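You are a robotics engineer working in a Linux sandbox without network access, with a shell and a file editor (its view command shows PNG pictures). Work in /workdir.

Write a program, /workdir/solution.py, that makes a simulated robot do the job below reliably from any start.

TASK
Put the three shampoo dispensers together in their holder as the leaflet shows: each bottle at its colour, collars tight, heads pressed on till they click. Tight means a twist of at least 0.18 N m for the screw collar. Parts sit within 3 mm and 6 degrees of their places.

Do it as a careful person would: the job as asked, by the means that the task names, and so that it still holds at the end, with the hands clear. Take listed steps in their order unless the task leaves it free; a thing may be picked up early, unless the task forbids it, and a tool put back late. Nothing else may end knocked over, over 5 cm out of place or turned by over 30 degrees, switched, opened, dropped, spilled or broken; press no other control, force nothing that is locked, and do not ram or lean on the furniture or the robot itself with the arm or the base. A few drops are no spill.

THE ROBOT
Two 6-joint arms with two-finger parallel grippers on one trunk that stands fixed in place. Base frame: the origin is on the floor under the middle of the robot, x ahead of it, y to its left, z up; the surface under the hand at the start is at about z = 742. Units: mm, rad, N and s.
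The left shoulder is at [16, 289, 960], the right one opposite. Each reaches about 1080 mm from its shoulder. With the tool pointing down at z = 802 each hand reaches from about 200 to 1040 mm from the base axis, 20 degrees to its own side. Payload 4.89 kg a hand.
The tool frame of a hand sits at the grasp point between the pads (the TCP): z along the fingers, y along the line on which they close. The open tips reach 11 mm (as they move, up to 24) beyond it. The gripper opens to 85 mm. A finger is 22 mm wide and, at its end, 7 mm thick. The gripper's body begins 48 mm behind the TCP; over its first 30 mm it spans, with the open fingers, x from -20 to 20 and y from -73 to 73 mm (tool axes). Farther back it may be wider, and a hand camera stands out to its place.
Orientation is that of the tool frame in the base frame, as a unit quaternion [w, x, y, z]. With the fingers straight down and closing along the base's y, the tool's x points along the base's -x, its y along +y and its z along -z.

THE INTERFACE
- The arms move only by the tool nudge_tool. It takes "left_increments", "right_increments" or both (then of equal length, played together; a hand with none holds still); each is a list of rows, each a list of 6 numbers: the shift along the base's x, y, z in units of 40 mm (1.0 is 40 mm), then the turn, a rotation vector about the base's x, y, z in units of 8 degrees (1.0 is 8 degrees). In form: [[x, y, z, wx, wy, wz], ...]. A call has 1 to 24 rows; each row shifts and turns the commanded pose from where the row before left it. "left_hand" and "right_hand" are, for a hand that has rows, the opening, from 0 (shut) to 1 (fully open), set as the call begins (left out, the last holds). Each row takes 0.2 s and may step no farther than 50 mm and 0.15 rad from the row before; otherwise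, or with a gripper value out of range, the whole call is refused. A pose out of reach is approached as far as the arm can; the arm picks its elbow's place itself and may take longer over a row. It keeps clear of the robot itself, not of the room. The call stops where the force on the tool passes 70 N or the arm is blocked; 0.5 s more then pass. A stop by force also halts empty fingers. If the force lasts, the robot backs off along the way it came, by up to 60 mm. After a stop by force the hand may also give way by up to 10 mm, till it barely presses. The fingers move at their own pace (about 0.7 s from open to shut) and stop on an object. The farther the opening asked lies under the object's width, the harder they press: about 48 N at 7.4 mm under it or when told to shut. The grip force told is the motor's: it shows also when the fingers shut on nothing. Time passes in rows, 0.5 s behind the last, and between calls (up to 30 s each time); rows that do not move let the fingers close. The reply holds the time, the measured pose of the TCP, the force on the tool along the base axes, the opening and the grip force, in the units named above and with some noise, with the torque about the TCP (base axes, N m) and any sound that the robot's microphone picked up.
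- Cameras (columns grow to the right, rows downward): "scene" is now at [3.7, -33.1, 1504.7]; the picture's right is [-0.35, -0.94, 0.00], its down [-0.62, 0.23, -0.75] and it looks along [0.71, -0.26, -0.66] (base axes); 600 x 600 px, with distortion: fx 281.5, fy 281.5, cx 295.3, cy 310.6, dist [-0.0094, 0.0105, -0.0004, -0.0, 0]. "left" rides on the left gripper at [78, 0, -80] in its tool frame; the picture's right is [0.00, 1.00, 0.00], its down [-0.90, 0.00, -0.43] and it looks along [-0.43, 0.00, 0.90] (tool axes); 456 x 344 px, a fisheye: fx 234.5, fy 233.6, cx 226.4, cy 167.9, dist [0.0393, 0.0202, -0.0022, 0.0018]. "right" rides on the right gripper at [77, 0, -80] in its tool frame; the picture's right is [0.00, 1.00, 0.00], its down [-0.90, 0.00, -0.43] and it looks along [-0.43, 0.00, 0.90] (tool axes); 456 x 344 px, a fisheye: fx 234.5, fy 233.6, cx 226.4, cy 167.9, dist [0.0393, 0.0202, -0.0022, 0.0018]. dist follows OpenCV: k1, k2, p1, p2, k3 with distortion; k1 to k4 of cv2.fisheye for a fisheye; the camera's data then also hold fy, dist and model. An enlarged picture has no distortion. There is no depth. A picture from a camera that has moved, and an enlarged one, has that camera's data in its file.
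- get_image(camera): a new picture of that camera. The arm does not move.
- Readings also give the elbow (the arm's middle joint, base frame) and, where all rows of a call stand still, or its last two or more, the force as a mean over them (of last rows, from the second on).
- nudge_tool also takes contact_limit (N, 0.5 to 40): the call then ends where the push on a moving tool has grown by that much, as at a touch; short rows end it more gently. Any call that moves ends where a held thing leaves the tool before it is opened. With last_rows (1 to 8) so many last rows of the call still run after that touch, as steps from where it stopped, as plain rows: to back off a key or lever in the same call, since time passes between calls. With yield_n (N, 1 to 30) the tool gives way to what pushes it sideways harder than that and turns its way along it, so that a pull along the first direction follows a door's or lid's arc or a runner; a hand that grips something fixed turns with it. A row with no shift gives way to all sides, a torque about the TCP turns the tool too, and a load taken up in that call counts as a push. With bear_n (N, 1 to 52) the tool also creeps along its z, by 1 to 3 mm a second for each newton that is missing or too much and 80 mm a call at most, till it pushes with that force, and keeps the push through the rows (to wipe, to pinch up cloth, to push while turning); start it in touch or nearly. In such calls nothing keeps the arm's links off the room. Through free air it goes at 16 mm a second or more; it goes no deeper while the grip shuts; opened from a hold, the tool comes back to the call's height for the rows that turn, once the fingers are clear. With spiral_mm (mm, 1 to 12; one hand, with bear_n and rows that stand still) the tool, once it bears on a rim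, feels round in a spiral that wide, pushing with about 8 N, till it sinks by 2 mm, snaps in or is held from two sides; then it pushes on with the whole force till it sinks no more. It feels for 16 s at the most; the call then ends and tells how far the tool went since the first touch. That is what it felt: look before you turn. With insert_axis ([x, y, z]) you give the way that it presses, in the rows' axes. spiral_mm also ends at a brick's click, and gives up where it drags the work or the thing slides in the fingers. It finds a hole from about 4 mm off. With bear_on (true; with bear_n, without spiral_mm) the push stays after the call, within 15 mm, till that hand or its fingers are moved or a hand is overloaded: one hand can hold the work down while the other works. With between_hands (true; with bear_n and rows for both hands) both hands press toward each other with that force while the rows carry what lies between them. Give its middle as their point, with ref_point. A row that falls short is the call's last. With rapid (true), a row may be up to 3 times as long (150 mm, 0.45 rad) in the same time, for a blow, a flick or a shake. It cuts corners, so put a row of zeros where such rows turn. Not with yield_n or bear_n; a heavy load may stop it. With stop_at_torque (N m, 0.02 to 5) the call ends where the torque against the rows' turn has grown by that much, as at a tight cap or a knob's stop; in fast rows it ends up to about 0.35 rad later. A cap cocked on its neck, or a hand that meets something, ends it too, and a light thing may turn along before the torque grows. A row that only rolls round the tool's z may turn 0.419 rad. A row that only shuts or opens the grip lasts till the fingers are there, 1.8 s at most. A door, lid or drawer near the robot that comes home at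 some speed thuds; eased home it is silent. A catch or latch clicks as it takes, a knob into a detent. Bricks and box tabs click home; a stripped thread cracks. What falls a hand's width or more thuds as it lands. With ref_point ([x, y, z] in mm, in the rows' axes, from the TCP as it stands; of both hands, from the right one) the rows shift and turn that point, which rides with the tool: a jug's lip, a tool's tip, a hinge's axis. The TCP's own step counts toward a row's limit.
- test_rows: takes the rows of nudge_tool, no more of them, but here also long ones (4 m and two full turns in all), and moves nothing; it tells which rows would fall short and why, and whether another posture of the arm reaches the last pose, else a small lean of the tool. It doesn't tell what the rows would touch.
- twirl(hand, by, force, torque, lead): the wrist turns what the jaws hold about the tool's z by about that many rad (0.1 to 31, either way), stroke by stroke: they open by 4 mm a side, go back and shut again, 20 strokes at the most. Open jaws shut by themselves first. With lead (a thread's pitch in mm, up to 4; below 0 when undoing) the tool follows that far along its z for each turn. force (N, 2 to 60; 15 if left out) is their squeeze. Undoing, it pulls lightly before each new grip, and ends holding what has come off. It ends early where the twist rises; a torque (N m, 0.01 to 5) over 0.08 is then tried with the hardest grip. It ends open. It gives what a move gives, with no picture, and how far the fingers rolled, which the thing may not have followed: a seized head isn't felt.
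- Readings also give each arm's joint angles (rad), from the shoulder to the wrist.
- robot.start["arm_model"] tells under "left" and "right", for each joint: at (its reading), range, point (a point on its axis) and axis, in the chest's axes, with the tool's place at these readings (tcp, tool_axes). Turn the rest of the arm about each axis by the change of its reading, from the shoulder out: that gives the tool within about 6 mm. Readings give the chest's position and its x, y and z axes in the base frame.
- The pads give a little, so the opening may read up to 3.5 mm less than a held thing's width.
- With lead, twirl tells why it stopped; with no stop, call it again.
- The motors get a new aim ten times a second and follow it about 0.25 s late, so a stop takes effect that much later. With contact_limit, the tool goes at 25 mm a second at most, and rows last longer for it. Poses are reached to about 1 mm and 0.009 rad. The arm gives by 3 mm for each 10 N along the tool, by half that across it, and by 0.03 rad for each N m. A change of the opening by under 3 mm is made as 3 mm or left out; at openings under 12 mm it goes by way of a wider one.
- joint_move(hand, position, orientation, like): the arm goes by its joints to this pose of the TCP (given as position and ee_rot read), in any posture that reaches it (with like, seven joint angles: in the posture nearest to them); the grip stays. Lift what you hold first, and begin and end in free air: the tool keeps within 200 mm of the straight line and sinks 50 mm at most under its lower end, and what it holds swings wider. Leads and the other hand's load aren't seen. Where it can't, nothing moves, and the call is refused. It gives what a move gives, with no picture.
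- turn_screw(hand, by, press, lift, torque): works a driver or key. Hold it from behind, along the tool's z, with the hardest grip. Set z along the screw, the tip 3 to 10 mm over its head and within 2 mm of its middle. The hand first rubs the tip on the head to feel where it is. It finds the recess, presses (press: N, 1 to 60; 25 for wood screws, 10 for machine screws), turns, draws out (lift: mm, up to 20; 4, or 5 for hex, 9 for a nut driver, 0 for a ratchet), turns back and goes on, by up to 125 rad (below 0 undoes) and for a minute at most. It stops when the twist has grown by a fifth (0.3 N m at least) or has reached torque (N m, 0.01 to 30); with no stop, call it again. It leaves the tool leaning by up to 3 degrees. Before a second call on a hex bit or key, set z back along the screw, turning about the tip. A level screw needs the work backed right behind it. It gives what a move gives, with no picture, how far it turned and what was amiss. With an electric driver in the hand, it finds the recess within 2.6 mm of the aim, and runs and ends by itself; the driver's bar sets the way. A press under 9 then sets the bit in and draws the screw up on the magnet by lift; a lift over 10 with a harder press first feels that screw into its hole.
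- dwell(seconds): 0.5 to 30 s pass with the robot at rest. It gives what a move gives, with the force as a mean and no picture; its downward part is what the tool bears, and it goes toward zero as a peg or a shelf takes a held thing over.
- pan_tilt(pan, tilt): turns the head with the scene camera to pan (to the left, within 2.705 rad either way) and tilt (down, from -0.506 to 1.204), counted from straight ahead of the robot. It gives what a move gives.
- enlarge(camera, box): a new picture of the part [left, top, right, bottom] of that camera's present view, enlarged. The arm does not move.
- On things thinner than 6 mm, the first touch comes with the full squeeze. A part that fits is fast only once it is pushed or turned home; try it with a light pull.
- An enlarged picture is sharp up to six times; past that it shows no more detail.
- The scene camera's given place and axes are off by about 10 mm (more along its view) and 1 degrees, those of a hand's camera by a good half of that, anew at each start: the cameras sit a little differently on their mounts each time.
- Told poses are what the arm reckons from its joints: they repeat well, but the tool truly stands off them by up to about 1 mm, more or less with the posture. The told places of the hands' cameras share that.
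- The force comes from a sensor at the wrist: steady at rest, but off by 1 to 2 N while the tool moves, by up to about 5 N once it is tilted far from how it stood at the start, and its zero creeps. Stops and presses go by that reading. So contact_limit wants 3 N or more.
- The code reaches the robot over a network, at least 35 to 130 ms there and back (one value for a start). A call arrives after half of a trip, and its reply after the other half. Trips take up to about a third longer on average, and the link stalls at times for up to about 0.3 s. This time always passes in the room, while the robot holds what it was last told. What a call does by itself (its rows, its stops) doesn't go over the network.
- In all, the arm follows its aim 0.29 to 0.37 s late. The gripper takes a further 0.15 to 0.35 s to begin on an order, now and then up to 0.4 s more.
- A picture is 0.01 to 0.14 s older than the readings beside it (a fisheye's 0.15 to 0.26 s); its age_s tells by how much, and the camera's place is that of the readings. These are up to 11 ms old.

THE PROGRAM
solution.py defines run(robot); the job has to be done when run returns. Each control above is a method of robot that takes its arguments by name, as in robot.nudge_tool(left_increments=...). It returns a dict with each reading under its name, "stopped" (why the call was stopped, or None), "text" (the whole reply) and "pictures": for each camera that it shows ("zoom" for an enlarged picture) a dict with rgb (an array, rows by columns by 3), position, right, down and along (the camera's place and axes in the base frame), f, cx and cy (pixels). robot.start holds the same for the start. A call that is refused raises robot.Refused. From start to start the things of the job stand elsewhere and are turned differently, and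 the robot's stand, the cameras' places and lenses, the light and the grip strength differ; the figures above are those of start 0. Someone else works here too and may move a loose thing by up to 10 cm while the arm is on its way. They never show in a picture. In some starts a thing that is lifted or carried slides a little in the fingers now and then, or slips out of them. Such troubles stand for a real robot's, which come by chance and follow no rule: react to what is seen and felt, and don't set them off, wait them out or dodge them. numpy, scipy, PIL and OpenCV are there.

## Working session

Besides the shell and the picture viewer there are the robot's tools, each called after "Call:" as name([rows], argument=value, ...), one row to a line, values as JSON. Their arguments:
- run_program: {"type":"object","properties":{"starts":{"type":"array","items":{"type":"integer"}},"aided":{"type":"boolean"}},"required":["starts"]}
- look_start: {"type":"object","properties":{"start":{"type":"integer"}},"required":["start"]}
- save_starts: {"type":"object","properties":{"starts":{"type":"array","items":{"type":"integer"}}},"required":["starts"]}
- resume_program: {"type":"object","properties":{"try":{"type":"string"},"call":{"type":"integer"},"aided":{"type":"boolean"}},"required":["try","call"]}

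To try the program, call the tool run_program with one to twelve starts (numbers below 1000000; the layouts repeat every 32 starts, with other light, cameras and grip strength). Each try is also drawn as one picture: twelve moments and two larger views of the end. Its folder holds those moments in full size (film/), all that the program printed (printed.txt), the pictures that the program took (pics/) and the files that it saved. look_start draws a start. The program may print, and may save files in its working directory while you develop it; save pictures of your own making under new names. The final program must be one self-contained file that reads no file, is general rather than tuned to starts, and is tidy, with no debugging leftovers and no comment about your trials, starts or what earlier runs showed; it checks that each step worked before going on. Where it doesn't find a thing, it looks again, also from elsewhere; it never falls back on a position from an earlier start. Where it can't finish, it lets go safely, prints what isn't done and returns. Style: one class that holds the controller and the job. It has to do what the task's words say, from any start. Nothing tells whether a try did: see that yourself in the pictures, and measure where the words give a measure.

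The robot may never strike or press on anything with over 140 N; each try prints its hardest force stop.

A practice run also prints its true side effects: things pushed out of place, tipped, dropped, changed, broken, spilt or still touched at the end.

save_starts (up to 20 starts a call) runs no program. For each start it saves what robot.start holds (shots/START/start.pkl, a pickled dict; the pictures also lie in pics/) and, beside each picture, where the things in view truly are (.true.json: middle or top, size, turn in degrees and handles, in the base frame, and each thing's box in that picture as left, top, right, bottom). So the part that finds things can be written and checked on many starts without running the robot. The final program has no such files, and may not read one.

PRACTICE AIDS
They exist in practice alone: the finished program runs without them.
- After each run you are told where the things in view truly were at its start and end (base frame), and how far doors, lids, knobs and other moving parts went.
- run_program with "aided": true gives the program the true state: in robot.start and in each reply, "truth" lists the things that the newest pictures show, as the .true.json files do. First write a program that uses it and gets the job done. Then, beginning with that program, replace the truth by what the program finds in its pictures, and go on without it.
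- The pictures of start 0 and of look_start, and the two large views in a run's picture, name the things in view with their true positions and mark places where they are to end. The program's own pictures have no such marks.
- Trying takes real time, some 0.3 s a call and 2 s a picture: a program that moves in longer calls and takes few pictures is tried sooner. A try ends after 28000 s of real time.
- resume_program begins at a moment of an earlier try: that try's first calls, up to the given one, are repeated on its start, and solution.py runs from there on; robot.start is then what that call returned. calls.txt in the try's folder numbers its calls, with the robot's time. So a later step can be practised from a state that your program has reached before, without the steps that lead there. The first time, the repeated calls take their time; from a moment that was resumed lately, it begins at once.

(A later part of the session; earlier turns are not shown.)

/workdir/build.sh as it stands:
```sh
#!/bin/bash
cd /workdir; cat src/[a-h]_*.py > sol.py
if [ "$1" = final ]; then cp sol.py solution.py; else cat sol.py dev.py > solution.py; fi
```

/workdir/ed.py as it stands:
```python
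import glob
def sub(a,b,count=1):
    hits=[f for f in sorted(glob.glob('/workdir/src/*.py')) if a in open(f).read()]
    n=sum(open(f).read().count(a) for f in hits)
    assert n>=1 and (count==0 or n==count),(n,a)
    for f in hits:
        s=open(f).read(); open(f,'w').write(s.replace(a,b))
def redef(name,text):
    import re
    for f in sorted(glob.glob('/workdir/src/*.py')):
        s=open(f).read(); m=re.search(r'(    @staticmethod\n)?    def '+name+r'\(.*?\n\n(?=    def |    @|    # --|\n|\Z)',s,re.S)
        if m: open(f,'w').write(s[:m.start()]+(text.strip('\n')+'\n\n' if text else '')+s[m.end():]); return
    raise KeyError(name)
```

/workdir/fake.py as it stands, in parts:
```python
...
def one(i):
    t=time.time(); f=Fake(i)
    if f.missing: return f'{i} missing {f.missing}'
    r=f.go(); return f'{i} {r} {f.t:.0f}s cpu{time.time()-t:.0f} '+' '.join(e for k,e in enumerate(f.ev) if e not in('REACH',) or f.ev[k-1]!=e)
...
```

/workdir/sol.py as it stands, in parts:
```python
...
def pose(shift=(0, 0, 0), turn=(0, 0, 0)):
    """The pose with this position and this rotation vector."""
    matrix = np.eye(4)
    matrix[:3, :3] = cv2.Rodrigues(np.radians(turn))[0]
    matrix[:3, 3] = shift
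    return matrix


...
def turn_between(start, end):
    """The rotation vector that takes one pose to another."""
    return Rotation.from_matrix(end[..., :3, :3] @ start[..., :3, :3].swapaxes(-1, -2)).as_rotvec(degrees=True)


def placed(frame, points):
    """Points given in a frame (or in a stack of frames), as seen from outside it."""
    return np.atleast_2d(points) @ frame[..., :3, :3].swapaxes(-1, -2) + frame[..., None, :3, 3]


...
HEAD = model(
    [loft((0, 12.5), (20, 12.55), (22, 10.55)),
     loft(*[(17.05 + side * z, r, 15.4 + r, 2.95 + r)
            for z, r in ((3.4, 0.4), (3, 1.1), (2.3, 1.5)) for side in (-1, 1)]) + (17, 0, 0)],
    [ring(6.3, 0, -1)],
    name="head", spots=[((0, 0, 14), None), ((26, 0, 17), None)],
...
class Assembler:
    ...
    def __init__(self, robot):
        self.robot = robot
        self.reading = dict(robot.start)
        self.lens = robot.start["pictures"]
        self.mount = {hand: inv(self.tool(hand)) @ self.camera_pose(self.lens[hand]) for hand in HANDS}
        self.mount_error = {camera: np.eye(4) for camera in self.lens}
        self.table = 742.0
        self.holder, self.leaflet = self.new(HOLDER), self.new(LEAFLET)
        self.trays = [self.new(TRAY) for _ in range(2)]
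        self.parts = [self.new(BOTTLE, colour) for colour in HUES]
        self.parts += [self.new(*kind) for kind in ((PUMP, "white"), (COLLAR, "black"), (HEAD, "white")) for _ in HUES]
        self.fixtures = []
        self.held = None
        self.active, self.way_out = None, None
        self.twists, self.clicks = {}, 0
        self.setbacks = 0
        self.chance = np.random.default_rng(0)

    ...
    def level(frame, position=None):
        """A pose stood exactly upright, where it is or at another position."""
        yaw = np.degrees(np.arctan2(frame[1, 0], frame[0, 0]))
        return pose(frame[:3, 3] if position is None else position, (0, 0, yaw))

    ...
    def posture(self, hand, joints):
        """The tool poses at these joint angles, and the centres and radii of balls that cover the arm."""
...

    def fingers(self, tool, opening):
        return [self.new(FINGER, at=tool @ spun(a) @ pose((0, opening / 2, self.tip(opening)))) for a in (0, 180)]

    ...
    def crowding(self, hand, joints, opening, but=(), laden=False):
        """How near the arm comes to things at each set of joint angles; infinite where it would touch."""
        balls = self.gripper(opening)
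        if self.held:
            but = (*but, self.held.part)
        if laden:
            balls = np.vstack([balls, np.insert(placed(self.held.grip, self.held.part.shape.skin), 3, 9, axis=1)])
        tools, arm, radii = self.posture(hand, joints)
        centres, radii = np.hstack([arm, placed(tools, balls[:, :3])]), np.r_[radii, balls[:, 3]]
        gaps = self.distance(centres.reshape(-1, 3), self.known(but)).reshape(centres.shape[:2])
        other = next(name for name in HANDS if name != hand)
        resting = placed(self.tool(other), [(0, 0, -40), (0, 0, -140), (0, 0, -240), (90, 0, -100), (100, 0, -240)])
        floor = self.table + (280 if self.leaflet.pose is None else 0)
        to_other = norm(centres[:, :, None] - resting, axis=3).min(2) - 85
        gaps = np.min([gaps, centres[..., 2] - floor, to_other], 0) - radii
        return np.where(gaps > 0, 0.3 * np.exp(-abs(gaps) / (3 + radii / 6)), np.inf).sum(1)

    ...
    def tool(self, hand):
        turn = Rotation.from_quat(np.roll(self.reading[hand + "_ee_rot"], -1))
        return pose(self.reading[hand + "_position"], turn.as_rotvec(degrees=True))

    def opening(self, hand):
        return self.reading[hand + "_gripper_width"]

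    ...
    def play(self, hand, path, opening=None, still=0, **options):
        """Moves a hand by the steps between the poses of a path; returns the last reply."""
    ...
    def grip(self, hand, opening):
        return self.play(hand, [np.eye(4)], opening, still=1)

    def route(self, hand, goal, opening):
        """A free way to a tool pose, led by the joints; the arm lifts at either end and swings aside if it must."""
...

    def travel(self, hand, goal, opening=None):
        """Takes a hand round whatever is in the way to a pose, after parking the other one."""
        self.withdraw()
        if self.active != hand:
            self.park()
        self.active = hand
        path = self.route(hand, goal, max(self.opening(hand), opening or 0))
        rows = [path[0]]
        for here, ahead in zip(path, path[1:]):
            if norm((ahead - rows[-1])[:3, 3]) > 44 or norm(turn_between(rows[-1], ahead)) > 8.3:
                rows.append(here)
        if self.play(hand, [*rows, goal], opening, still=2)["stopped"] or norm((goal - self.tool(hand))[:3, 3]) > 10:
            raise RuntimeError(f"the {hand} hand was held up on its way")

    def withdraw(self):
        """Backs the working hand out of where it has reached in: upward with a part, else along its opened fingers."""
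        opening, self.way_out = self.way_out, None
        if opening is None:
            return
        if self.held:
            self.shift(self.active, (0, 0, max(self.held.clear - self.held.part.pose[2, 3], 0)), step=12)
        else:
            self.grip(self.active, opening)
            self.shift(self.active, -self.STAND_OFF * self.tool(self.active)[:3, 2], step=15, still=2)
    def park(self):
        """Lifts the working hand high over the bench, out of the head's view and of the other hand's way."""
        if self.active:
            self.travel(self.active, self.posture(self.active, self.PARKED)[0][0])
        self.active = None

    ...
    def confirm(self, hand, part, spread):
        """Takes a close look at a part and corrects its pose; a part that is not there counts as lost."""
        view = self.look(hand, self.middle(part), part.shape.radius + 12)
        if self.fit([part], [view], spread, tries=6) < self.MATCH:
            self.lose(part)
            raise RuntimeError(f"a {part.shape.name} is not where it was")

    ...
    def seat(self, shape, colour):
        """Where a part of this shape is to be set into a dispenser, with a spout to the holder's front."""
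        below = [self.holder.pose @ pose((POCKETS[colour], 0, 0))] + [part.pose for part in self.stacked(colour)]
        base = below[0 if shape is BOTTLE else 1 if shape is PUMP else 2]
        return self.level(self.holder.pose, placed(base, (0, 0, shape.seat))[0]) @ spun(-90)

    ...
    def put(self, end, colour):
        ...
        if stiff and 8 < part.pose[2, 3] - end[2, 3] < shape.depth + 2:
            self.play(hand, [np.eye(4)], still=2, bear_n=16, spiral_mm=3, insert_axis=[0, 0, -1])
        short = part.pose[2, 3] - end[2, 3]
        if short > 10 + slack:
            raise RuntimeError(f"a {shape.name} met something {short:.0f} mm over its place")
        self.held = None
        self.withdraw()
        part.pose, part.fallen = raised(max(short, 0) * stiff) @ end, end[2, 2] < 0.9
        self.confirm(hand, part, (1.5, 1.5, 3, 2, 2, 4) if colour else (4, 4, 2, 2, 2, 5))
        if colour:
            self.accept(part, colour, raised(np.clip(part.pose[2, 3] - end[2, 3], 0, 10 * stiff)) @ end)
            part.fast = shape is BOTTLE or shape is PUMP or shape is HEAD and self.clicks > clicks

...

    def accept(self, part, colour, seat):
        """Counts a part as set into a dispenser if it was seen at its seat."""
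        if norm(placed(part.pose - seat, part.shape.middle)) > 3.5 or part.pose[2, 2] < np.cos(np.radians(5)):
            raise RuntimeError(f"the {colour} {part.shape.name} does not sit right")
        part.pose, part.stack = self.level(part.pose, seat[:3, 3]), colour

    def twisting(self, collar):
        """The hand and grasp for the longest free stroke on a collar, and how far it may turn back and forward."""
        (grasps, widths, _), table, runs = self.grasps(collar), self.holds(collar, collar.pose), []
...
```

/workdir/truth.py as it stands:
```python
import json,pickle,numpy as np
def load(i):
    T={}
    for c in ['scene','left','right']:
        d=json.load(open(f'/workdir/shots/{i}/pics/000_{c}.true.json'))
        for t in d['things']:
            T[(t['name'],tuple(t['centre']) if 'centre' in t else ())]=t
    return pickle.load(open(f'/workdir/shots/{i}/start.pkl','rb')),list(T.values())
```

```bash
cd /workdir; export OMP_NUM_THREADS=1 OPENBLAS_NUM_THREADS=1; cat > t.py <<'E'
from ed import *
sub('''        resting = placed(self.tool(other), [(0, 0, -40), (0, 0, -140), (0, 0, -240), (90, 0, -100), (100, 0, -240)])
''','''        resting = placed(self.parking(other) if other == self.active else self.tool(other),
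                         [(0, 0, -40), (0, 0, -140), (0, 0, -240), (90, 0, -100), (100, 0, -240)])
''')
sub('''    def fingers(self, tool, opening):''','''    def parking(self, hand):
        return self.posture(hand, self.PARKED)[0][0]

    def fingers(self, tool, opening):''')
sub('self.travel(self.active, self.posture(self.active, self.PARKED)[0][0])','self.travel(self.active, self.parking(self.active))')
redef('travel','''
    def travel(self, hand, goal, opening=None):
        """Takes a hand round whatever is in the way to a pose, after parking the other one.

        It goes slower near the bench, and feels its way once a hand has been held up.
        """
        self.withdraw()
        if self.active != hand:
            self.park()
        self.active = hand
        if opening is not None and opening < self.opening(hand) - 5:
            self.grip(hand, opening)
        path = self.route(hand, goal, max(self.opening(hand), opening or 0))
        rows = [path[0]]
        for here, ahead in zip(path, path[1:]):
            stride = 44 if ahead[2, 3] > self.table + 280 else 26
            if norm((ahead - rows[-1])[:3, 3]) > stride or norm(turn_between(rows[-1], ahead)) > 8.3:
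                rows.append(here)
        stopped = self.play(hand, [*rows, goal], opening, still=2, **self.caution)["stopped"]
        if stopped or norm((goal - self.tool(hand))[:3, 3]) > 10:
            self.caution = {"contact_limit": 15}
            raise RuntimeError(f"the {hand} hand was held up on its way")
''')
sub('''        self.setbacks = 0
''','''        self.setbacks, self.caution = 0, {}
''')
redef('accept','''
    def accept(self, part, colour, seat):
        """Counts a part as set into a dispenser if it was seen at its seat; a head may still lean on its stem."""
        askew = norm(placed(part.pose - seat, part.shape.middle)) > 3.5 or part.pose[2, 2] < np.cos(np.radians(5))
        if askew and part.shape is not HEAD:
            raise RuntimeError(f"the {colour} {part.shape.name} does not sit right")
        part.pose, part.stack = self.level(part.pose, seat[:3, 3]), colour
''')
sub('self.confirm(hand, part, (1.5, 1.5, 3, 2, 2, 4) if colour else (4, 4, 2, 2, 2, 5))','self.confirm(hand, part, np.maximum(shape.play, (1.5, 1.5, 3, 2, 2, 4)) if colour else (4, 4, 2, 2, 2, 5))')
E
python t.py; ./build.sh; awk 'length>120' sol.py; time python fake.py | cut -c1-220
```

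```text
0 ok 613s cpu11 Br0 Br0 Br0 Pr0 Pr0 Pr0 Cr0 Tr0/330 Cr0 Tr0/315 Cr-12 Tr0/330 Hr0 Hr12 Hr25
1 ok 658s cpu11 Br25 Br35n Br45n Pl25 Pl12 Pl0 Cl-25 Tl25/120 Cl12 Tl12/165 Cl0 Tl0/330 Hl25 Hl12 Hl0
2 ok 651s cpu11 Br0 Br0 Br0 Pr0 Pr12 Pr0 Cr0 Tr0/315 Cr-12 Tr0/330 Cl12 Tr0/330 Hl12 Hl25 Hr12
3 ok 656s cpu12 Br0 Br12 Br0 Pr-12 Pl12 Pr0 Cr12 Tr0/315 Cl-12 Tr0/330 Cr0 Tr0/330 Hr12 Hl25 Hl12
4 ok 653s cpu11 Br0 Br0 Br0 Pr12 Pr0 Pr0 Cr-12 Tr0/330 Cr0 Tr0/315 Cl12 Tr0/315 Hl12 Hr12 Hl25
5 ok 675s cpu10 Bl12 Bl12 Bl12 Pr35 Pr25 Pr12 Cr12 Tl12/165 Cl25 Tl25/150 Cr0 Tr0/330 Hr25 Hl12 Hr0
6 ok 672s cpu10 Br0 Br0 Br12 Pl-12 Pr-12 Pl0 Cl12 Tr0/315 Cl0 Tl0/330 Cl0 Tl0/330 Hl0 Hl0 Hl25
7 ok 694s cpu11 Br12 Br0 Br0 Pl-12 Pr-12 Pl0 Cl0 Tr0/315 Cl12 Tr0/330 Cl0 Tl0/330 Hl-12 Hl25 Hl0
8 ok 706s cpu11 Br0 Br0 Br12 Pl-12 Pl0 Pr12 Cl0 Tl0/330 Cl0 Tr0/315 Cl12 Tr0/330 Hl0 Hl0 Hl12
9 ok 664s cpu10 Bl12 Bl0 Bl0 Pr-12 Pr12 Pl-25 Cr12 Tl0/315 Cl0 Tl0/330 Cr0 Tr0/330 Hl0 Hl0 Hl0
10 ok 674s cpu11 Br-25n Br12 Br0 Pr12 Pl12 Pl12 Cl12 Tr0/330 Cl0 Tl0/315 Cl-25 Tr0/315 Hl12 Hl12 Hl25
11 ok 713s cpu11 Bl12 Bl12 Bl12 Pr25 Pr25 Pr12 Cr12 Tl12/165 Cr-12 Tr0/330 Cr-25 Tl0/315 Hr12 Hr12 Hl12
12 ok 685s cpu12 Br0 Br12 Br0 Pl-12 Pl12 Pr12 Cl0 Tl0/315 Cl12 Tr0/315 Cl-12 Tr0/315 Hl0 Hl12 Hl12
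13 ok 675s cpu11 Br0 Br0 Br25 Pl-12 Pl0 Pr12 Cl-12 Tr0/330 Cl0 Tl0/330 Cl0 Tl0/330 Hl0 Hl0 Hl12
14 ok 687s cpu10 Bl12 Bl12 Bl0 Pr12 Pr25 Pr35 Cr12 Tl12/180 Cr12 Tr25/165 Cr25 Tl0/330 Hr12 Hl12 Hl12
15 ok 736s cpu12 Br-25n Br12 Br0 Pl25 Pl25 Pr25 Cl-25 Tr12/180 Cl-12 Tl35/150 Cl-35 Tr0/330 Hl12 Hl25 Hl35
16 ok 678s cpu11 Bl12 Bl0 Bl12 Pr12 Pr25 Pr0 Cr-12 Tl12/180 Cr-25 Tl0/330 Cr0 Tr0/330 Hr12 Hl12 Hr0
17 ok 703s cpu14 Br0 Br-35n Br-12 Pl-25 Pl12 Pr12 Cl-12 Tl0/330 Cl12 Tr0/315 Cl25 Tr0/330 Hl12 Hl25 Hl35
18 ok 687s cpu11 Br0 Br0 Br0 Pl12 Pr0 Pr12 Cl12 Tr0/330 Cr12 Tr0/330 Cl0 Tl0/330 Hl0 Hl25 Hl12
19 ok 646s cpu10 Bl0 Bl0 Bl12 Pr-25 Pr-12 Pr0 Cr0 Tr0/330 Cr12 Tl0/315 Cr0 Tr0/315 Hr0 Hl12 Hr0
20 ok 652s cpu11 Bl0 Bl0 Bl-12 Pr-12 Pr12 Pr12 Cr0 Tr0/330 Cr12 Tl0/330 Cr0 Tr0/330 Hr0 Hr0 Hr12
21 ok 673s cpu10 Br0 Br12 Br0 Pr-12 Pr0 Pl0 Cl0 Tr0/315 Cr12 Tr0/315 Cl12 Tr0/330 Hl0 Hl12 Hl35
22 ok 666s cpu10 Bl0 Bl0 Bl0 Pr-12 Pr12 Pr25 Cr0 Tr0/330 Cr12 Tl0/330 Cr0 Tl0/315 Hl12 Hr0 Hr0
23 ok 705s cpu12 Br0 Br-12n Br12 Pl0 Pl12 Pr12 Cl0 Tr0/330 Cl0 Tl0/315 Cl12 Tr0/315 Hl12 Hl12 Hl0
24 ok 717s cpu12 Br12 Br-12 Br0 Pl-12 Pl25 Pr12 Cl-12 Tl0/330 Cl12 Tr0/330 Cl25 Tr0/315 Hl-12 Hl12 Hl25
25 ok 676s cpu12 Br0 Br0 Br25 Pr12 Pl12 Pl0 Cl-12 Tr0/330 Cl25 Tr0/315 Cl0 Tl0/315 Hl12 Hl35 Hl0
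26 ok 758s cpu10 Bl25 Bl25 Bl25 Pr55 Pr35 Pr25 Cl35 Tl35/105 Cr25 Tl45/120 Cr12 Tr45/150 Hl25 Hl25 Hr25
27 ok 649s cpu13 Br0 Br0 Br0 Pr0 Pr0 Pr0 Cr0 Tr0/330 Cr0 Tr0/315 Cr-12 Tr0/330 Hr0 Hr-12 Hl25
28 ok 650s cpu12 Br0 Br12 Br0 Pr-12 Pr0 Pr12 Cr0 Tr0/330 Cr12 Tr0/330 Cl-25 Tr0/315 Hr25 Hl25 Hl25
29 ok 716s cpu11 Br12 Br0 Br0 Pr12 Pl12 Pr12 Cl-25 Tr0/315 Cl12 Tl12/180 Cr-25 Tr0/330 Hl25 Hl-12 Hl35
30 ok 658s cpu11 Bl12 Bl12 Bl12 Pr-12 Pr25 Pr0 Cr12 Tr0/315 Cr0 Tr0/330 Cr12 Tl0/330 Hr12 Hl12 Hr0
31 ok 679s cpu11 Bl12 Bl12 Bl12 Pr25 Pr12 Pr35 Cr-25 Tl12/150 Cl25 Tl12/195 Cr12 Tr12/180 Hl12 Hl25 Hr12
real	3m3.386s
user	5m52.028s
sys	0m2.584s
```

Call:
run_program(starts=[1078,1085,1082,1058,1060,1072,1071,1057,1061,1073,1070,1087])

```text
start 1078: the program ran to its end; ended at 933 s after 470 calls; force stops 0; side effects: none; picture: runs/035_start1078/film.png
truly, at the start (base frame, mm): bottle holder middle [805.0, 20.0, 758.0], turned -105.0 degrees; pink pump bottle middle [908.0, 266.0, 804.0], turned -81.0 degrees; dip pump middle [922.0, -183.0, 814.0], turned -84.0 degrees; blue pump bottle middle [852.0, 371.0, 804.0], turned -92.0 degrees; dip pump middle [929.0, -257.0, 814.0], turned -84.0 degrees; yellow pump bottle middle [753.0, 256.0, 804.0], turned -76.0 degrees; dip pump middle [936.0, -332.0, 814.0], turned -84.0 degrees; screw collar middle [837.0, -191.0, 751.0], turned 96.0 degrees; pump head middle [752.0, -199.0, 753.0], turned -84.0 degrees; screw collar middle [844.0, -266.0, 751.0], turned 96.0 degrees; pump head middle [759.0, -274.0, 753.0], turned -84.0 degrees; screw collar middle [852.0, -340.0, 751.0], turned 96.0 degrees; pump head middle [766.0, -349.0, 753.0], turned -84.0 degrees
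truly, at the end (base frame, mm): bottle holder middle [805.0, 20.0, 758.0], turned -105.0 degrees; pink pump bottle middle [826.0, 99.0, 810.0], turned -107.0 degrees; blue pump bottle middle [805.0, 19.0, 810.0], turned -107.0 degrees; yellow pump bottle middle [783.0, -60.0, 810.0], turned -107.0 degrees; dip pump middle [783.0, -60.0, 832.0], turned -97.0 degrees; screw collar middle [826.0, 99.0, 868.0], turned 84.0 degrees; pump head middle [816.0, 101.0, 902.0], turned -105.0 degrees; screw collar middle [783.0, -60.0, 868.0], turned 84.0 degrees; pump head middle [773.0, -57.0, 902.0], turned -105.0 degrees; screw collar middle [805.0, 19.0, 868.0], turned 87.0 degrees; pump head middle [794.0, 22.0, 902.0], turned -105.0 degrees
The pink dispenser is complete; its collar bore 0.42 N m.
The blue dispenser is complete; its collar bore 0.38 N m.
The yellow dispenser is complete; its collar bore 0.41 N m.
Heads heard to click: 3.

start 1085: the program ran to its end; ended at 1037 s after 525 calls; force stops 0; side effects: none; picture: runs/035_start1085/film.png
truly, at the start (base frame, mm): bottle holder middle [865.0, -65.0, 767.0], turned 96.0 degrees; pink pump bottle middle [797.0, -296.0, 813.0], turned 97.0 degrees; dip pump middle [731.0, 151.0, 823.0], turned 94.0 degrees; blue pump bottle middle [849.0, -403.0, 813.0], turned 86.0 degrees; dip pump middle [726.0, 226.0, 823.0], turned 94.0 degrees; yellow pump bottle middle [952.0, -292.0, 813.0], turned 102.0 degrees; dip pump middle [720.0, 300.0, 823.0], turned 94.0 degrees; screw collar middle [816.0, 157.0, 760.0], turned -86.0 degrees; pump head middle [902.0, 164.0, 762.0], turned 94.0 degrees; screw collar middle [810.0, 232.0, 760.0], turned -86.0 degrees; pump head middle [896.0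, 238.0, 762.0], turned 94.0 degrees; screw collar middle [805.0, 307.0, 760.0], turned -86.0 degrees; pump head middle [890.0, 313.0, 762.0], turned 94.0 degrees; dispenser leaflet middle [566.0, -105.0, 879.0], turned 95.0 degrees; pump tray middle [805.0, 232.0, 776.0], turned 94.0 degrees
truly, at the end (base frame, mm): bottle holder middle [865.0, -65.0, 767.0], turned 96.0 degrees; pink pump bottle middle [873.0, -147.0, 819.0], turned 94.0 degrees; dip pump middle [873.0, -147.0, 841.0], turned 94.0 degrees; blue pump bottle middle [865.0, -65.0, 819.0], turned 94.0 degrees; dip pump middle [866.0, -65.0, 841.0], turned 94.0 degrees; yellow pump bottle middle [858.0, 16.0, 819.0], turned 94.0 degrees; dip pump middle [858.0, 16.0, 841.0], turned 107.0 degrees; screw collar middle [858.0, 16.0, 877.0], turned -90.0 degrees; pump head middle [884.0, -146.0, 910.0], turned 92.0 degrees; screw collar middle [865.0, -65.0, 877.0], turned -91.0 degrees; pump head middle [877.0, -64.0, 910.0], turned 96.0 degrees; screw collar middle [873.0, -147.0, 877.0], turned -90.0 degrees; pump head middle [868.0, 17.0, 910.0], turned 96.0 degrees
Trying again: the bottle cannot be made out in the fingers.
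Trying again: a head is not where it was.
The pink dispenser is complete; its collar bore 0.50 N m.
The blue dispenser is complete; its collar bore 0.44 N m.
The yellow dispenser is complete; its collar bore 0.35 N m.
Heads heard to click: 3.

start 1082: the program ran to its end; ended at 1055 s after 567 calls; force stops 0; side effects: none; picture: runs/035_start1082/film.png
truly, at the start (base frame, mm): bottle holder middle [892.0, -23.0, 755.0], turned -116.0 degrees; pink pump bottle middle [989.0, 229.0, 801.0], turned -97.0 degrees; dip pump middle [898.0, -244.0, 811.0], turned -103.0 degrees; blue pump bottle middle [966.0, 345.0, 801.0], turned -108.0 degrees; dip pump middle [881.0, -317.0, 811.0], turned -103.0 degrees; yellow pump bottle middle [838.0, 263.0, 801.0], turned -92.0 degrees; dip pump middle [864.0, -390.0, 811.0], turned -103.0 degrees; screw collar middle [815.0, -225.0, 748.0], turned 77.0 degrees; pump head middle [732.0, -205.0, 750.0], turned -103.0 degrees; screw collar middle [798.0, -298.0, 748.0], turned 77.0 degrees; pump head middle [715.0, -278.0, 750.0], turned -103.0 degrees; screw collar middle [781.0, -371.0, 748.0], turned 77.0 degrees; pump head middle [697.0, -351.0, 750.0], turned -103.0 degrees; bottle tray middle [916.0, 299.0, 742.0], turned -101.0 degrees; pump tray middle [803.0, -299.0, 765.0], turned -103.0 degrees
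truly, at the end (base frame, mm): bottle holder middle [892.0, -23.0, 755.0], turned -116.0 degrees; pink pump bottle middle [928.0, 51.0, 807.0], turned -118.0 degrees; dip pump middle [892.0, -22.0, 829.0], turned -102.0 degrees; blue pump bottle middle [892.0, -22.0, 807.0], turned -118.0 degrees; dip pump middle [856.0, -96.0, 829.0], turned -105.0 degrees; yellow pump bottle middle [855.0, -96.0, 807.0], turned -118.0 degrees; dip pump middle [928.0, 51.0, 829.0], turned -106.0 degrees; screw collar middle [928.0, 51.0, 865.0], turned 68.0 degrees; pump head middle [882.0, -18.0, 899.0], turned -116.0 degrees; screw collar middle [855.0, -96.0, 865.0], turned 69.0 degrees; pump head middle [919.0, 56.0, 899.0], turned -116.0 degrees; screw collar middle [892.0, -22.0, 865.0], turned 70.0 degrees; pump head middle [846.0, -92.0, 898.0], turned -116.0 degrees
Trying again: a bottle slipped out of the fingers.
The pink dispenser is complete; its collar bore 0.38 N m.
The blue dispenser is complete; its collar bore 0.36 N m.
The yellow dispenser is complete; its collar bore 0.35 N m.
Heads heard to click: 3.

start 1058: the program ran to its end; ended at 923 s after 460 calls; force stops 0; side effects: none; picture: runs/035_start1058/film.png
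truly, at the start (base frame, mm): bottle holder middle [792.0, -215.0, 765.0], turned 87.0 degrees; pink pump bottle middle [678.0, -448.0, 811.0], turned 81.0 degrees; dip pump middle [745.0, 2.0, 821.0], turned 80.0 degrees; blue pump bottle middle [697.0, -566.0, 811.0], turned 70.0 degrees; dip pump middle [759.0, 76.0, 821.0], turned 80.0 degrees; yellow pump bottle middle [828.0, -488.0, 811.0], turned 86.0 degrees; dip pump middle [772.0, 150.0, 821.0], turned 80.0 degrees; screw collar middle [829.0, -13.0, 758.0], turned -100.0 degrees; pump head middle [913.0, -28.0, 760.0], turned 80.0 degrees; screw collar middle [843.0, 61.0, 758.0], turned -100.0 degrees; pump head middle [927.0, 45.0, 760.0], turned 80.0 degrees; screw collar middle [856.0, 135.0, 758.0], turned -100.0 degrees; pump head middle [940.0, 119.0, 760.0], turned 80.0 degrees; dispenser leaflet middle [528.0, -176.0, 878.0], turned 80.0 degrees; pump tray middle [838.0, 62.0, 775.0], turned 80.0 degrees; bottle tray middle [749.0, -521.0, 752.0], turned 77.0 degrees
truly, at the end (base frame, mm): bottle holder middle [792.0, -215.0, 765.0], turned 87.0 degrees; pink pump bottle middle [788.0, -297.0, 817.0], turned 85.0 degrees; dip pump middle [788.0, -297.0, 839.0], turned 75.0 degrees; blue pump bottle middle [792.0, -215.0, 817.0], turned 85.0 degrees; yellow pump bottle middle [797.0, -133.0, 817.0], turned 85.0 degrees; dip pump middle [797.0, -133.0, 839.0], turned 75.0 degrees; screw collar middle [792.0, -215.0, 875.0], turned -114.0 degrees; pump head middle [799.0, -297.0, 909.0], turned 87.0 degrees; screw collar middle [788.0, -297.0, 875.0], turned -115.0 degrees; pump head middle [803.0, -216.0, 909.0], turned 87.0 degrees; screw collar middle [797.0, -133.0, 875.0], turned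 -102.0 degrees; pump head middle [807.0, -133.0, 908.0], turned 85.0 degrees
The pink dispenser is complete; its collar bore 0.38 N m.
The blue dispenser is complete; its collar bore 0.40 N m.
The yellow dispenser is complete; its collar bore 0.39 N m.
Heads heard to click: 3.

start 1060: the program ran to its end; ended at 920 s after 467 calls; force stops 0; side effects: none; picture: runs/035_start1060/film.png
truly, at the start (base frame, mm): bottle holder middle [826.0, -183.0, 762.0], turned 84.0 degrees; pink pump bottle middle [733.0, -431.0, 808.0], turned 90.0 degrees; dip pump middle [750.0, 32.0, 818.0], turned 83.0 degrees; blue pump bottle middle [769.0, -545.0, 808.0], turned 79.0 degrees; dip pump middle [759.0, 107.0, 818.0], turned 83.0 degrees; yellow pump bottle middle [887.0, -448.0, 808.0], turned 95.0 degrees; dip pump middle [769.0, 181.0, 818.0], turned 83.0 degrees; screw collar middle [834.0, 22.0, 755.0], turned -97.0 degrees; pump head middle [919.0, 11.0, 757.0], turned 83.0 degrees; screw collar middle [844.0, 96.0, 755.0], turned -97.0 degrees; pump head middle [929.0, 85.0, 757.0], turned 83.0 degrees; screw collar middle [853.0, 170.0, 755.0], turned -97.0 degrees; pump head middle [938.0, 160.0, 757.0], turned 83.0 degrees; dispenser leaflet middle [526.0, -160.0, 875.0], turned 85.0 degrees; pump tray middle [839.0, 97.0, 772.0], turned 83.0 degrees
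truly, at the end (base frame, mm): bottle holder middle [826.0, -183.0, 762.0], turned 84.0 degrees; pink pump bottle middle [817.0, -265.0, 814.0], turned 82.0 degrees; dip pump middle [817.0, -265.0, 836.0], turned 72.0 degrees; blue pump bottle middle [826.0, -183.0, 814.0], turned 82.0 degrees; dip pump middle [835.0, -102.0, 836.0], turned 76.0 degrees; yellow pump bottle middle [835.0, -102.0, 814.0], turned 82.0 degrees; dip pump middle [827.0, -183.0, 836.0], turned 78.0 degrees; screw collar middle [817.0, -265.0, 872.0], turned -99.0 degrees; pump head middle [828.0, -266.0, 906.0], turned 83.0 degrees; screw collar middle [826.0, -183.0, 872.0], turned -115.0 degrees; pump head middle [846.0, -103.0, 906.0], turned 83.0 degrees; screw collar middle [835.0, -102.0, 872.0], turned -99.0 degrees; pump head middle [837.0, -184.0, 906.0], turned 84.0 degrees
Trying again: a head is not where it was.
The pink dispenser is complete; its collar bore 0.38 N m.
The blue dispenser is complete; its collar bore 0.37 N m.
The yellow dispenser is complete; its collar bore 0.42 N m.
Heads heard to click: 3.

start 1072: the program ran to its end; ended at 1035 s after 501 calls; force stops 0; side effects: none; picture: runs/035_start1072/film.png
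truly, at the start (base frame, mm): bottle holder middle [852.0, 2.0, 766.0], turned -102.0 degrees; pink pump bottle middle [889.0, 286.0, 812.0], turned -74.0 degrees; dip pump middle [890.0, -215.0, 822.0], turned -88.0 degrees; blue pump bottle middle [822.0, 384.0, 812.0], turned -85.0 degrees; dip pump middle [893.0, -290.0, 822.0], turned -88.0 degrees; yellow pump bottle middle [736.0, 258.0, 812.0], turned -69.0 degrees; dip pump middle [897.0, -365.0, 822.0], turned -88.0 degrees; screw collar middle [805.0, -218.0, 759.0], turned 92.0 degrees; pump head middle [720.0, -222.0, 761.0], turned -88.0 degrees; screw collar middle [808.0, -293.0, 759.0], turned 92.0 degrees; pump head middle [723.0, -297.0, 761.0], turned -88.0 degrees; screw collar middle [812.0, -368.0, 759.0], turned 92.0 degrees; pump head middle [726.0, -372.0, 761.0], turned -88.0 degrees; pump tray middle [813.0, -293.0, 776.0], turned -88.0 degrees; bottle tray middle [794.0, 322.0, 753.0], turned -78.0 degrees
truly, at the end (base frame, mm): bottle holder middle [852.0, 2.0, 766.0], turned -102.0 degrees; pink pump bottle middle [868.0, 82.0, 818.0], turned -103.0 degrees; dip pump middle [869.0, 82.0, 840.0], turned -97.0 degrees; blue pump bottle middle [852.0, 2.0, 818.0], turned -101.0 degrees; dip pump middle [852.0, 2.0, 840.0], turned -83.0 degrees; yellow pump bottle middle [835.0, -78.0, 818.0], turned -103.0 degrees; dip pump middle [835.0, -78.0, 840.0], turned -86.0 degrees; screw collar middle [835.0, -78.0, 876.0], turned 83.0 degrees; pump head middle [858.0, 84.0, 910.0], turned -101.0 degrees; screw collar middle [852.0, 2.0, 876.0], turned 89.0 degrees; pump head middle [824.0, -76.0, 910.0], turned -102.0 degrees; screw collar middle [868.0, 82.0, 876.0], turned 83.0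 degrees; pump head middle [842.0, 4.0, 910.0], turned -102.0 degrees
The pink dispenser is complete; its collar bore 0.37 N m.
The blue dispenser is complete; its collar bore 0.36 N m.
The yellow dispenser is complete; its collar bore 0.42 N m.
Heads heard to click: 3.

start 1071: the program ran to its end; ended at 1098 s after 553 calls; force stops 0; side effects: none; picture: runs/035_start1071/film.png
truly, at the start (base frame, mm): bottle holder middle [879.0, -66.0, 765.0], turned 88.0 degrees; pink pump bottle middle [827.0, -294.0, 811.0], turned 89.0 degrees; dip pump middle [794.0, 166.0, 821.0], turned 89.0 degrees; blue pump bottle middle [862.0, -408.0, 811.0], turned 78.0 degrees; dip pump middle [796.0, 241.0, 821.0], turned 89.0 degrees; yellow pump bottle middle [981.0, -314.0, 811.0], turned 94.0 degrees; dip pump middle [798.0, 316.0, 821.0], turned 89.0 degrees; screw collar middle [879.0, 164.0, 758.0], turned -91.0 degrees; pump head middle [965.0, 162.0, 760.0], turned 89.0 degrees; screw collar middle [881.0, 239.0, 758.0], turned -91.0 degrees; pump head middle [967.0, 237.0, 760.0], turned 89.0 degrees; screw collar middle [883.0, 314.0, 758.0], turned -91.0 degrees; pump head middle [969.0, 312.0, 760.0], turned 89.0 degrees; dispenser leaflet middle [604.0, -49.0, 878.0], turned 90.0 degrees; bottle tray middle [907.0, -357.0, 752.0], turned 85.0 degrees
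truly, at the end (base frame, mm): bottle holder middle [879.0, -66.0, 765.0], turned 88.0 degrees; pink pump bottle middle [877.0, -148.0, 817.0], turned 87.0 degrees; blue pump bottle middle [880.0, -66.0, 817.0], turned 86.0 degrees; yellow pump bottle middle [882.0, 15.0, 817.0], turned 87.0 degrees; screw collar middle [877.0, -148.0, 875.0], turned -74.0 degrees; pump head middle [891.0, -67.0, 908.0], turned 89.0 degrees; screw collar middle [880.0, -66.0, 875.0], turned -108.0 degrees; pump head middle [887.0, -148.0, 909.0], turned 89.0 degrees; screw collar middle [882.0, 15.0, 875.0], turned -105.0 degrees; pump head middle [893.0, 15.0, 909.0], turned 87.0 degrees
The pink dispenser is complete; its collar bore 0.43 N m.
The blue dispenser is complete; its collar bore 0.37 N m.
The yellow dispenser is complete; its collar bore 0.38 N m.
Heads heard to click: 3.

start 1057: the program ran to its end; ended at 1005 s after 527 calls; force stops 0; side effects: none; picture: runs/035_start1057/film.png
truly, at the start (base frame, mm): bottle holder middle [903.0, 106.0, 755.0], turned 109.0 degrees; pink pump bottle middle [889.0, -146.0, 801.0], turned 108.0 degrees; dip pump middle [752.0, 299.0, 811.0], turned 103.0 degrees; blue pump bottle middle [959.0, -242.0, 801.0], turned 97.0 degrees; dip pump middle [734.0, 372.0, 811.0], turned 103.0 degrees; yellow pump bottle middle [1041.0, -114.0, 801.0], turned 113.0 degrees; dip pump middle [717.0, 445.0, 811.0], turned 103.0 degrees; screw collar middle [834.0, 319.0, 748.0], turned -77.0 degrees; pump head middle [918.0, 339.0, 750.0], turned 103.0 degrees; screw collar middle [817.0, 392.0, 748.0], turned -77.0 degrees; pump head middle [901.0, 412.0, 750.0], turned 103.0 degrees; screw collar middle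 [800.0, 465.0, 748.0], turned -77.0 degrees; pump head middle [883.0, 485.0, 750.0], turned 103.0 degrees; dispenser leaflet middle [623.0, 54.0, 868.0], turned 103.0 degrees; pump tray middle [812.0, 391.0, 765.0], turned 103.0 degrees; pink ribbon drawer middle [499.0, -523.0, 1033.0], slid to 0.0 (shut 0.0, open 117.0)
truly, at the end (base frame, mm): bottle holder middle [903.0, 106.0, 755.0], turned 109.0 degrees; pink pump bottle middle [930.0, 28.0, 807.0], turned 107.0 degrees; dip pump middle [877.0, 184.0, 829.0], turned 104.0 degrees; blue pump bottle middle [904.0, 106.0, 807.0], turned 108.0 degrees; dip pump middle [904.0, 105.0, 829.0], turned 106.0 degrees; yellow pump bottle middle [877.0, 183.0, 807.0], turned -163.0 degrees; dip pump middle [930.0, 28.0, 829.0], turned 118.0 degrees; screw collar middle [930.0, 28.0, 865.0], turned -69.0 degrees; pump head middle [940.0, 31.0, 899.0], turned 109.0 degrees; screw collar middle [877.0, 183.0, 865.0], turned -83.0 degrees; pump head middle [914.0, 109.0, 899.0], turned 109.0 degrees; screw collar middle [904.0, 106.0, 865.0], turned -83.0 degrees; pump head middle [887.0, 188.0, 899.0], turned 111.0 degrees
truly, parts that move: pink ribbon drawer slides from 0 (shut) to 117 (open) mm: 0 at the start, 0 to 0 on the way, 0 at the end
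The pink dispenser is complete; its collar bore 0.36 N m.
The blue dispenser is complete; its collar bore 0.37 N m.
The yellow dispenser is complete; its collar bore 0.41 N m.
Heads heard to click: 3.

start 1061: the program ran to its end; ended at 1013 s after 520 calls; force stops 0; side effects: none; picture: runs/035_start1061/film.png
truly, at the start (base frame, mm): bottle holder middle [869.0, 19.0, 768.0], turned -122.0 degrees; pink pump bottle middle [919.0, 289.0, 814.0], turned -84.0 degrees; dip pump middle [934.0, -202.0, 824.0], turned -93.0 degrees; blue pump bottle middle [870.0, 397.0, 814.0], turned -95.0 degrees; dip pump middle [931.0, -276.0, 824.0], turned -93.0 degrees; yellow pump bottle middle [763.0, 289.0, 814.0], turned -79.0 degrees; dip pump middle [927.0, -351.0, 824.0], turned -93.0 degrees; screw collar middle [849.0, -198.0, 761.0], turned 87.0 degrees; pump head middle [764.0, -193.0, 763.0], turned -93.0 degrees; screw collar middle [846.0, -272.0, 761.0], turned 87.0 degrees; pump head middle [760.0, -268.0, 763.0], turned -93.0 degrees; screw collar middle [842.0, -347.0, 761.0], turned 87.0 degrees; pump head middle [757.0, -343.0, 763.0], turned -93.0 degrees; bottle tray middle [832.0, 341.0, 755.0], turned -88.0 degrees; pump tray middle [851.0, -273.0, 777.0], turned -93.0 degrees
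truly, at the end (base frame, mm): bottle holder middle [869.0, 19.0, 768.0], turned -122.0 degrees; pink pump bottle middle [912.0, 88.0, 820.0], turned -122.0 degrees; dip pump middle [870.0, 19.0, 842.0], turned -94.0 degrees; blue pump bottle middle [869.0, 19.0, 820.0], turned -123.0 degrees; dip pump middle [826.0, -50.0, 842.0], turned -100.0 degrees; yellow pump bottle middle [826.0, -51.0, 820.0], turned -124.0 degrees; dip pump middle [913.0, 88.0, 842.0], turned -95.0 degrees; screw collar middle [912.0, 88.0, 878.0], turned 76.0 degrees; pump head middle [904.0, 94.0, 912.0], turned -122.0 degrees; screw collar middle [826.0, -51.0, 878.0], turned 74.0 degrees; pump head middle [817.0, -45.0, 912.0], turned -121.0 degrees; screw collar middle [869.0, 19.0, 878.0], turned 76.0 degrees; pump head middle [860.0, 25.0, 912.0], turned -122.0 degrees
The pink dispenser is complete; its collar bore 0.39 N m.
The blue dispenser is complete; its collar bore 0.42 N m.
The yellow dispenser is complete; its collar bore 0.38 N m.
Heads heard to click: 3.

start 1073: the program ran to its end; ended at 951 s after 481 calls; force stops 0; side effects: none; picture: runs/035_start1073/film.png
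truly, at the start (base frame, mm): bottle holder middle [842.0, -80.0, 767.0], turned 97.0 degrees; pink pump bottle middle [740.0, -321.0, 813.0], turned 94.0 degrees; dip pump middle [754.0, 150.0, 823.0], turned 89.0 degrees; blue pump bottle middle [785.0, -431.0, 813.0], turned 83.0 degrees; dip pump middle [756.0, 225.0, 823.0], turned 89.0 degrees; yellow pump bottle middle [895.0, -326.0, 813.0], turned 99.0 degrees; dip pump middle [758.0, 300.0, 823.0], turned 89.0 degrees; screw collar middle [839.0, 148.0, 760.0], turned -91.0 degrees; pump head middle [925.0, 145.0, 762.0], turned 89.0 degrees; screw collar middle [841.0, 222.0, 760.0], turned -91.0 degrees; pump head middle [927.0, 220.0, 762.0], turned 89.0 degrees; screw collar middle [843.0, 297.0, 760.0], turned -91.0 degrees; pump head middle [929.0, 295.0, 762.0], turned 89.0 degrees; dispenser leaflet middle [566.0, -35.0, 880.0], turned 88.0 degrees; pump tray middle [836.0, 223.0, 777.0], turned 89.0 degrees; bottle tray middle [825.0, -376.0, 754.0], turned 90.0 degrees
truly, at the end (base frame, mm): bottle holder middle [842.0, -80.0, 767.0], turned 97.0 degrees; pink pump bottle middle [852.0, -161.0, 819.0], turned 95.0 degrees; dip pump middle [852.0, -161.0, 841.0], turned 96.0 degrees; blue pump bottle middle [842.0, -80.0, 819.0], turned 96.0 degrees; dip pump middle [833.0, 1.0, 841.0], turned 97.0 degrees; yellow pump bottle middle [832.0, 1.0, 819.0], turned 97.0 degrees; dip pump middle [842.0, -80.0, 841.0], turned 99.0 degrees; screw collar middle [832.0, 1.0, 877.0], turned -93.0 degrees; pump head middle [853.0, -79.0, 911.0], turned 98.0 degrees; screw collar middle [842.0, -80.0, 877.0], turned -112.0 degrees; pump head middle [843.0, 2.0, 911.0], turned 98.0 degrees; screw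 collar middle [852.0, -161.0, 877.0], turned -96.0 degrees; pump head middle [863.0, -160.0, 911.0], turned 98.0 degrees
The pink dispenser is complete; its collar bore 0.36 N m.
The blue dispenser is complete; its collar bore 0.38 N m.
The yellow dispenser is complete; its collar bore 0.35 N m.
Heads heard to click: 3.

start 1070: the program ran to its end; ended at 1012 s after 523 calls; force stops 0; side effects: none; picture: runs/035_start1070/film.png
truly, at the start (base frame, mm): bottle holder middle [873.0, 51.0, 762.0], turned -85.0 degrees; pink pump bottle middle [930.0, 333.0, 808.0], turned -83.0 degrees; dip pump middle [922.0, -152.0, 818.0], turned -91.0 degrees; blue pump bottle middle [879.0, 441.0, 808.0], turned -94.0 degrees; dip pump middle [920.0, -227.0, 818.0], turned -91.0 degrees; yellow pump bottle middle [775.0, 330.0, 808.0], turned -78.0 degrees; dip pump middle [918.0, -302.0, 818.0], turned -91.0 degrees; screw collar middle [837.0, -150.0, 755.0], turned 89.0 degrees; pump head middle [751.0, -148.0, 757.0], turned -91.0 degrees; screw collar middle [835.0, -225.0, 755.0], turned 89.0 degrees; pump head middle [749.0, -223.0, 757.0], turned -91.0 degrees; screw collar middle [833.0, -300.0, 755.0], turned 89.0 degrees; pump head middle [747.0, -298.0, 757.0], turned -91.0 degrees
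truly, at the end (base frame, mm): bottle holder middle [873.0, 51.0, 762.0], turned -85.0 degrees; pink pump bottle middle [867.0, 133.0, 814.0], turned -87.0 degrees; dip pump middle [874.0, 51.0, 836.0], turned -96.0 degrees; blue pump bottle middle [874.0, 51.0, 814.0], turned -87.0 degrees; yellow pump bottle middle [880.0, -31.0, 814.0], turned -86.0 degrees; dip pump middle [867.0, 132.0, 836.0], turned -101.0 degrees; screw collar middle [880.0, -31.0, 872.0], turned 82.0 degrees; pump head middle [856.0, 131.0, 906.0], turned -85.0 degrees; screw collar middle [874.0, 51.0, 872.0], turned 83.0 degrees; pump head middle [863.0, 50.0, 905.0], turned -85.0 degrees; screw collar middle [867.0, 133.0, 872.0], turned 82.0 degrees; pump head middle [869.0, -32.0, 905.0], turned -86.0 degrees
The pink dispenser is complete; its collar bore 0.40 N m.
The blue dispenser is complete; its collar bore 0.42 N m.
The yellow dispenser is complete; its collar bore 0.39 N m.
Heads heard to click: 3.

start 1087: the program ran to its end; ended at 1119 s after 583 calls; force stops 0; side effects: none; picture: runs/035_start1087/film.png
truly, at the start (base frame, mm): bottle holder middle [887.0, 38.0, 761.0], turned -99.0 degrees; pink pump bottle middle [935.0, 273.0, 807.0], turned -95.0 degrees; dip pump middle [921.0, -188.0, 817.0], turned -95.0 degrees; blue pump bottle middle [907.0, 389.0, 807.0], turned -106.0 degrees; dip pump middle [914.0, -263.0, 817.0], turned -95.0 degrees; yellow pump bottle middle [782.0, 302.0, 807.0], turned -90.0 degrees; dip pump middle [907.0, -338.0, 817.0], turned -95.0 degrees; screw collar middle [836.0, -180.0, 754.0], turned 85.0 degrees; pump head middle [751.0, -172.0, 756.0], turned -95.0 degrees; screw collar middle [829.0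, -255.0, 754.0], turned 85.0 degrees; pump head middle [744.0, -247.0, 756.0], turned -95.0 degrees; screw collar middle [822.0, -330.0, 754.0], turned 85.0 degrees; pump head middle [737.0, -322.0, 756.0], turned -95.0 degrees; bottle tray middle [859.0, 341.0, 748.0], turned -99.0 degrees; pump tray middle [834.0, -255.0, 771.0], turned -95.0 degrees
truly, at the end (base frame, mm): bottle holder middle [887.0, 38.0, 761.0], turned -99.0 degrees; pink pump bottle middle [900.0, 119.0, 813.0], turned -100.0 degrees; dip pump middle [875.0, -44.0, 835.0], turned -103.0 degrees; blue pump bottle middle [887.0, 37.0, 813.0], turned -100.0 degrees; dip pump middle [887.0, 37.0, 835.0], turned -90.0 degrees; yellow pump bottle middle [875.0, -44.0, 813.0], turned -100.0 degrees; dip pump middle [899.0, 119.0, 835.0], turned -85.0 degrees; screw collar middle [900.0, 119.0, 871.0], turned 80.0 degrees; pump head middle [876.0, 39.0, 905.0], turned -99.0 degrees; screw collar middle [875.0, -44.0, 871.0], turned 81.0 degrees; pump head middle [889.0, 121.0, 905.0], turned -99.0 degrees; screw collar middle [887.0, 37.0, 871.0], turned 78.0 degrees; pump head middle [864.0, -42.0, 904.0], turned -99.0 degrees
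Trying again: a head is not where it was.
The pink dispenser is complete; its collar bore 0.38 N m.
The blue dispenser is complete; its collar bore 0.38 N m.
The yellow dispenser is complete; its collar bore 0.44 N m.
Heads heard to click: 3.
```

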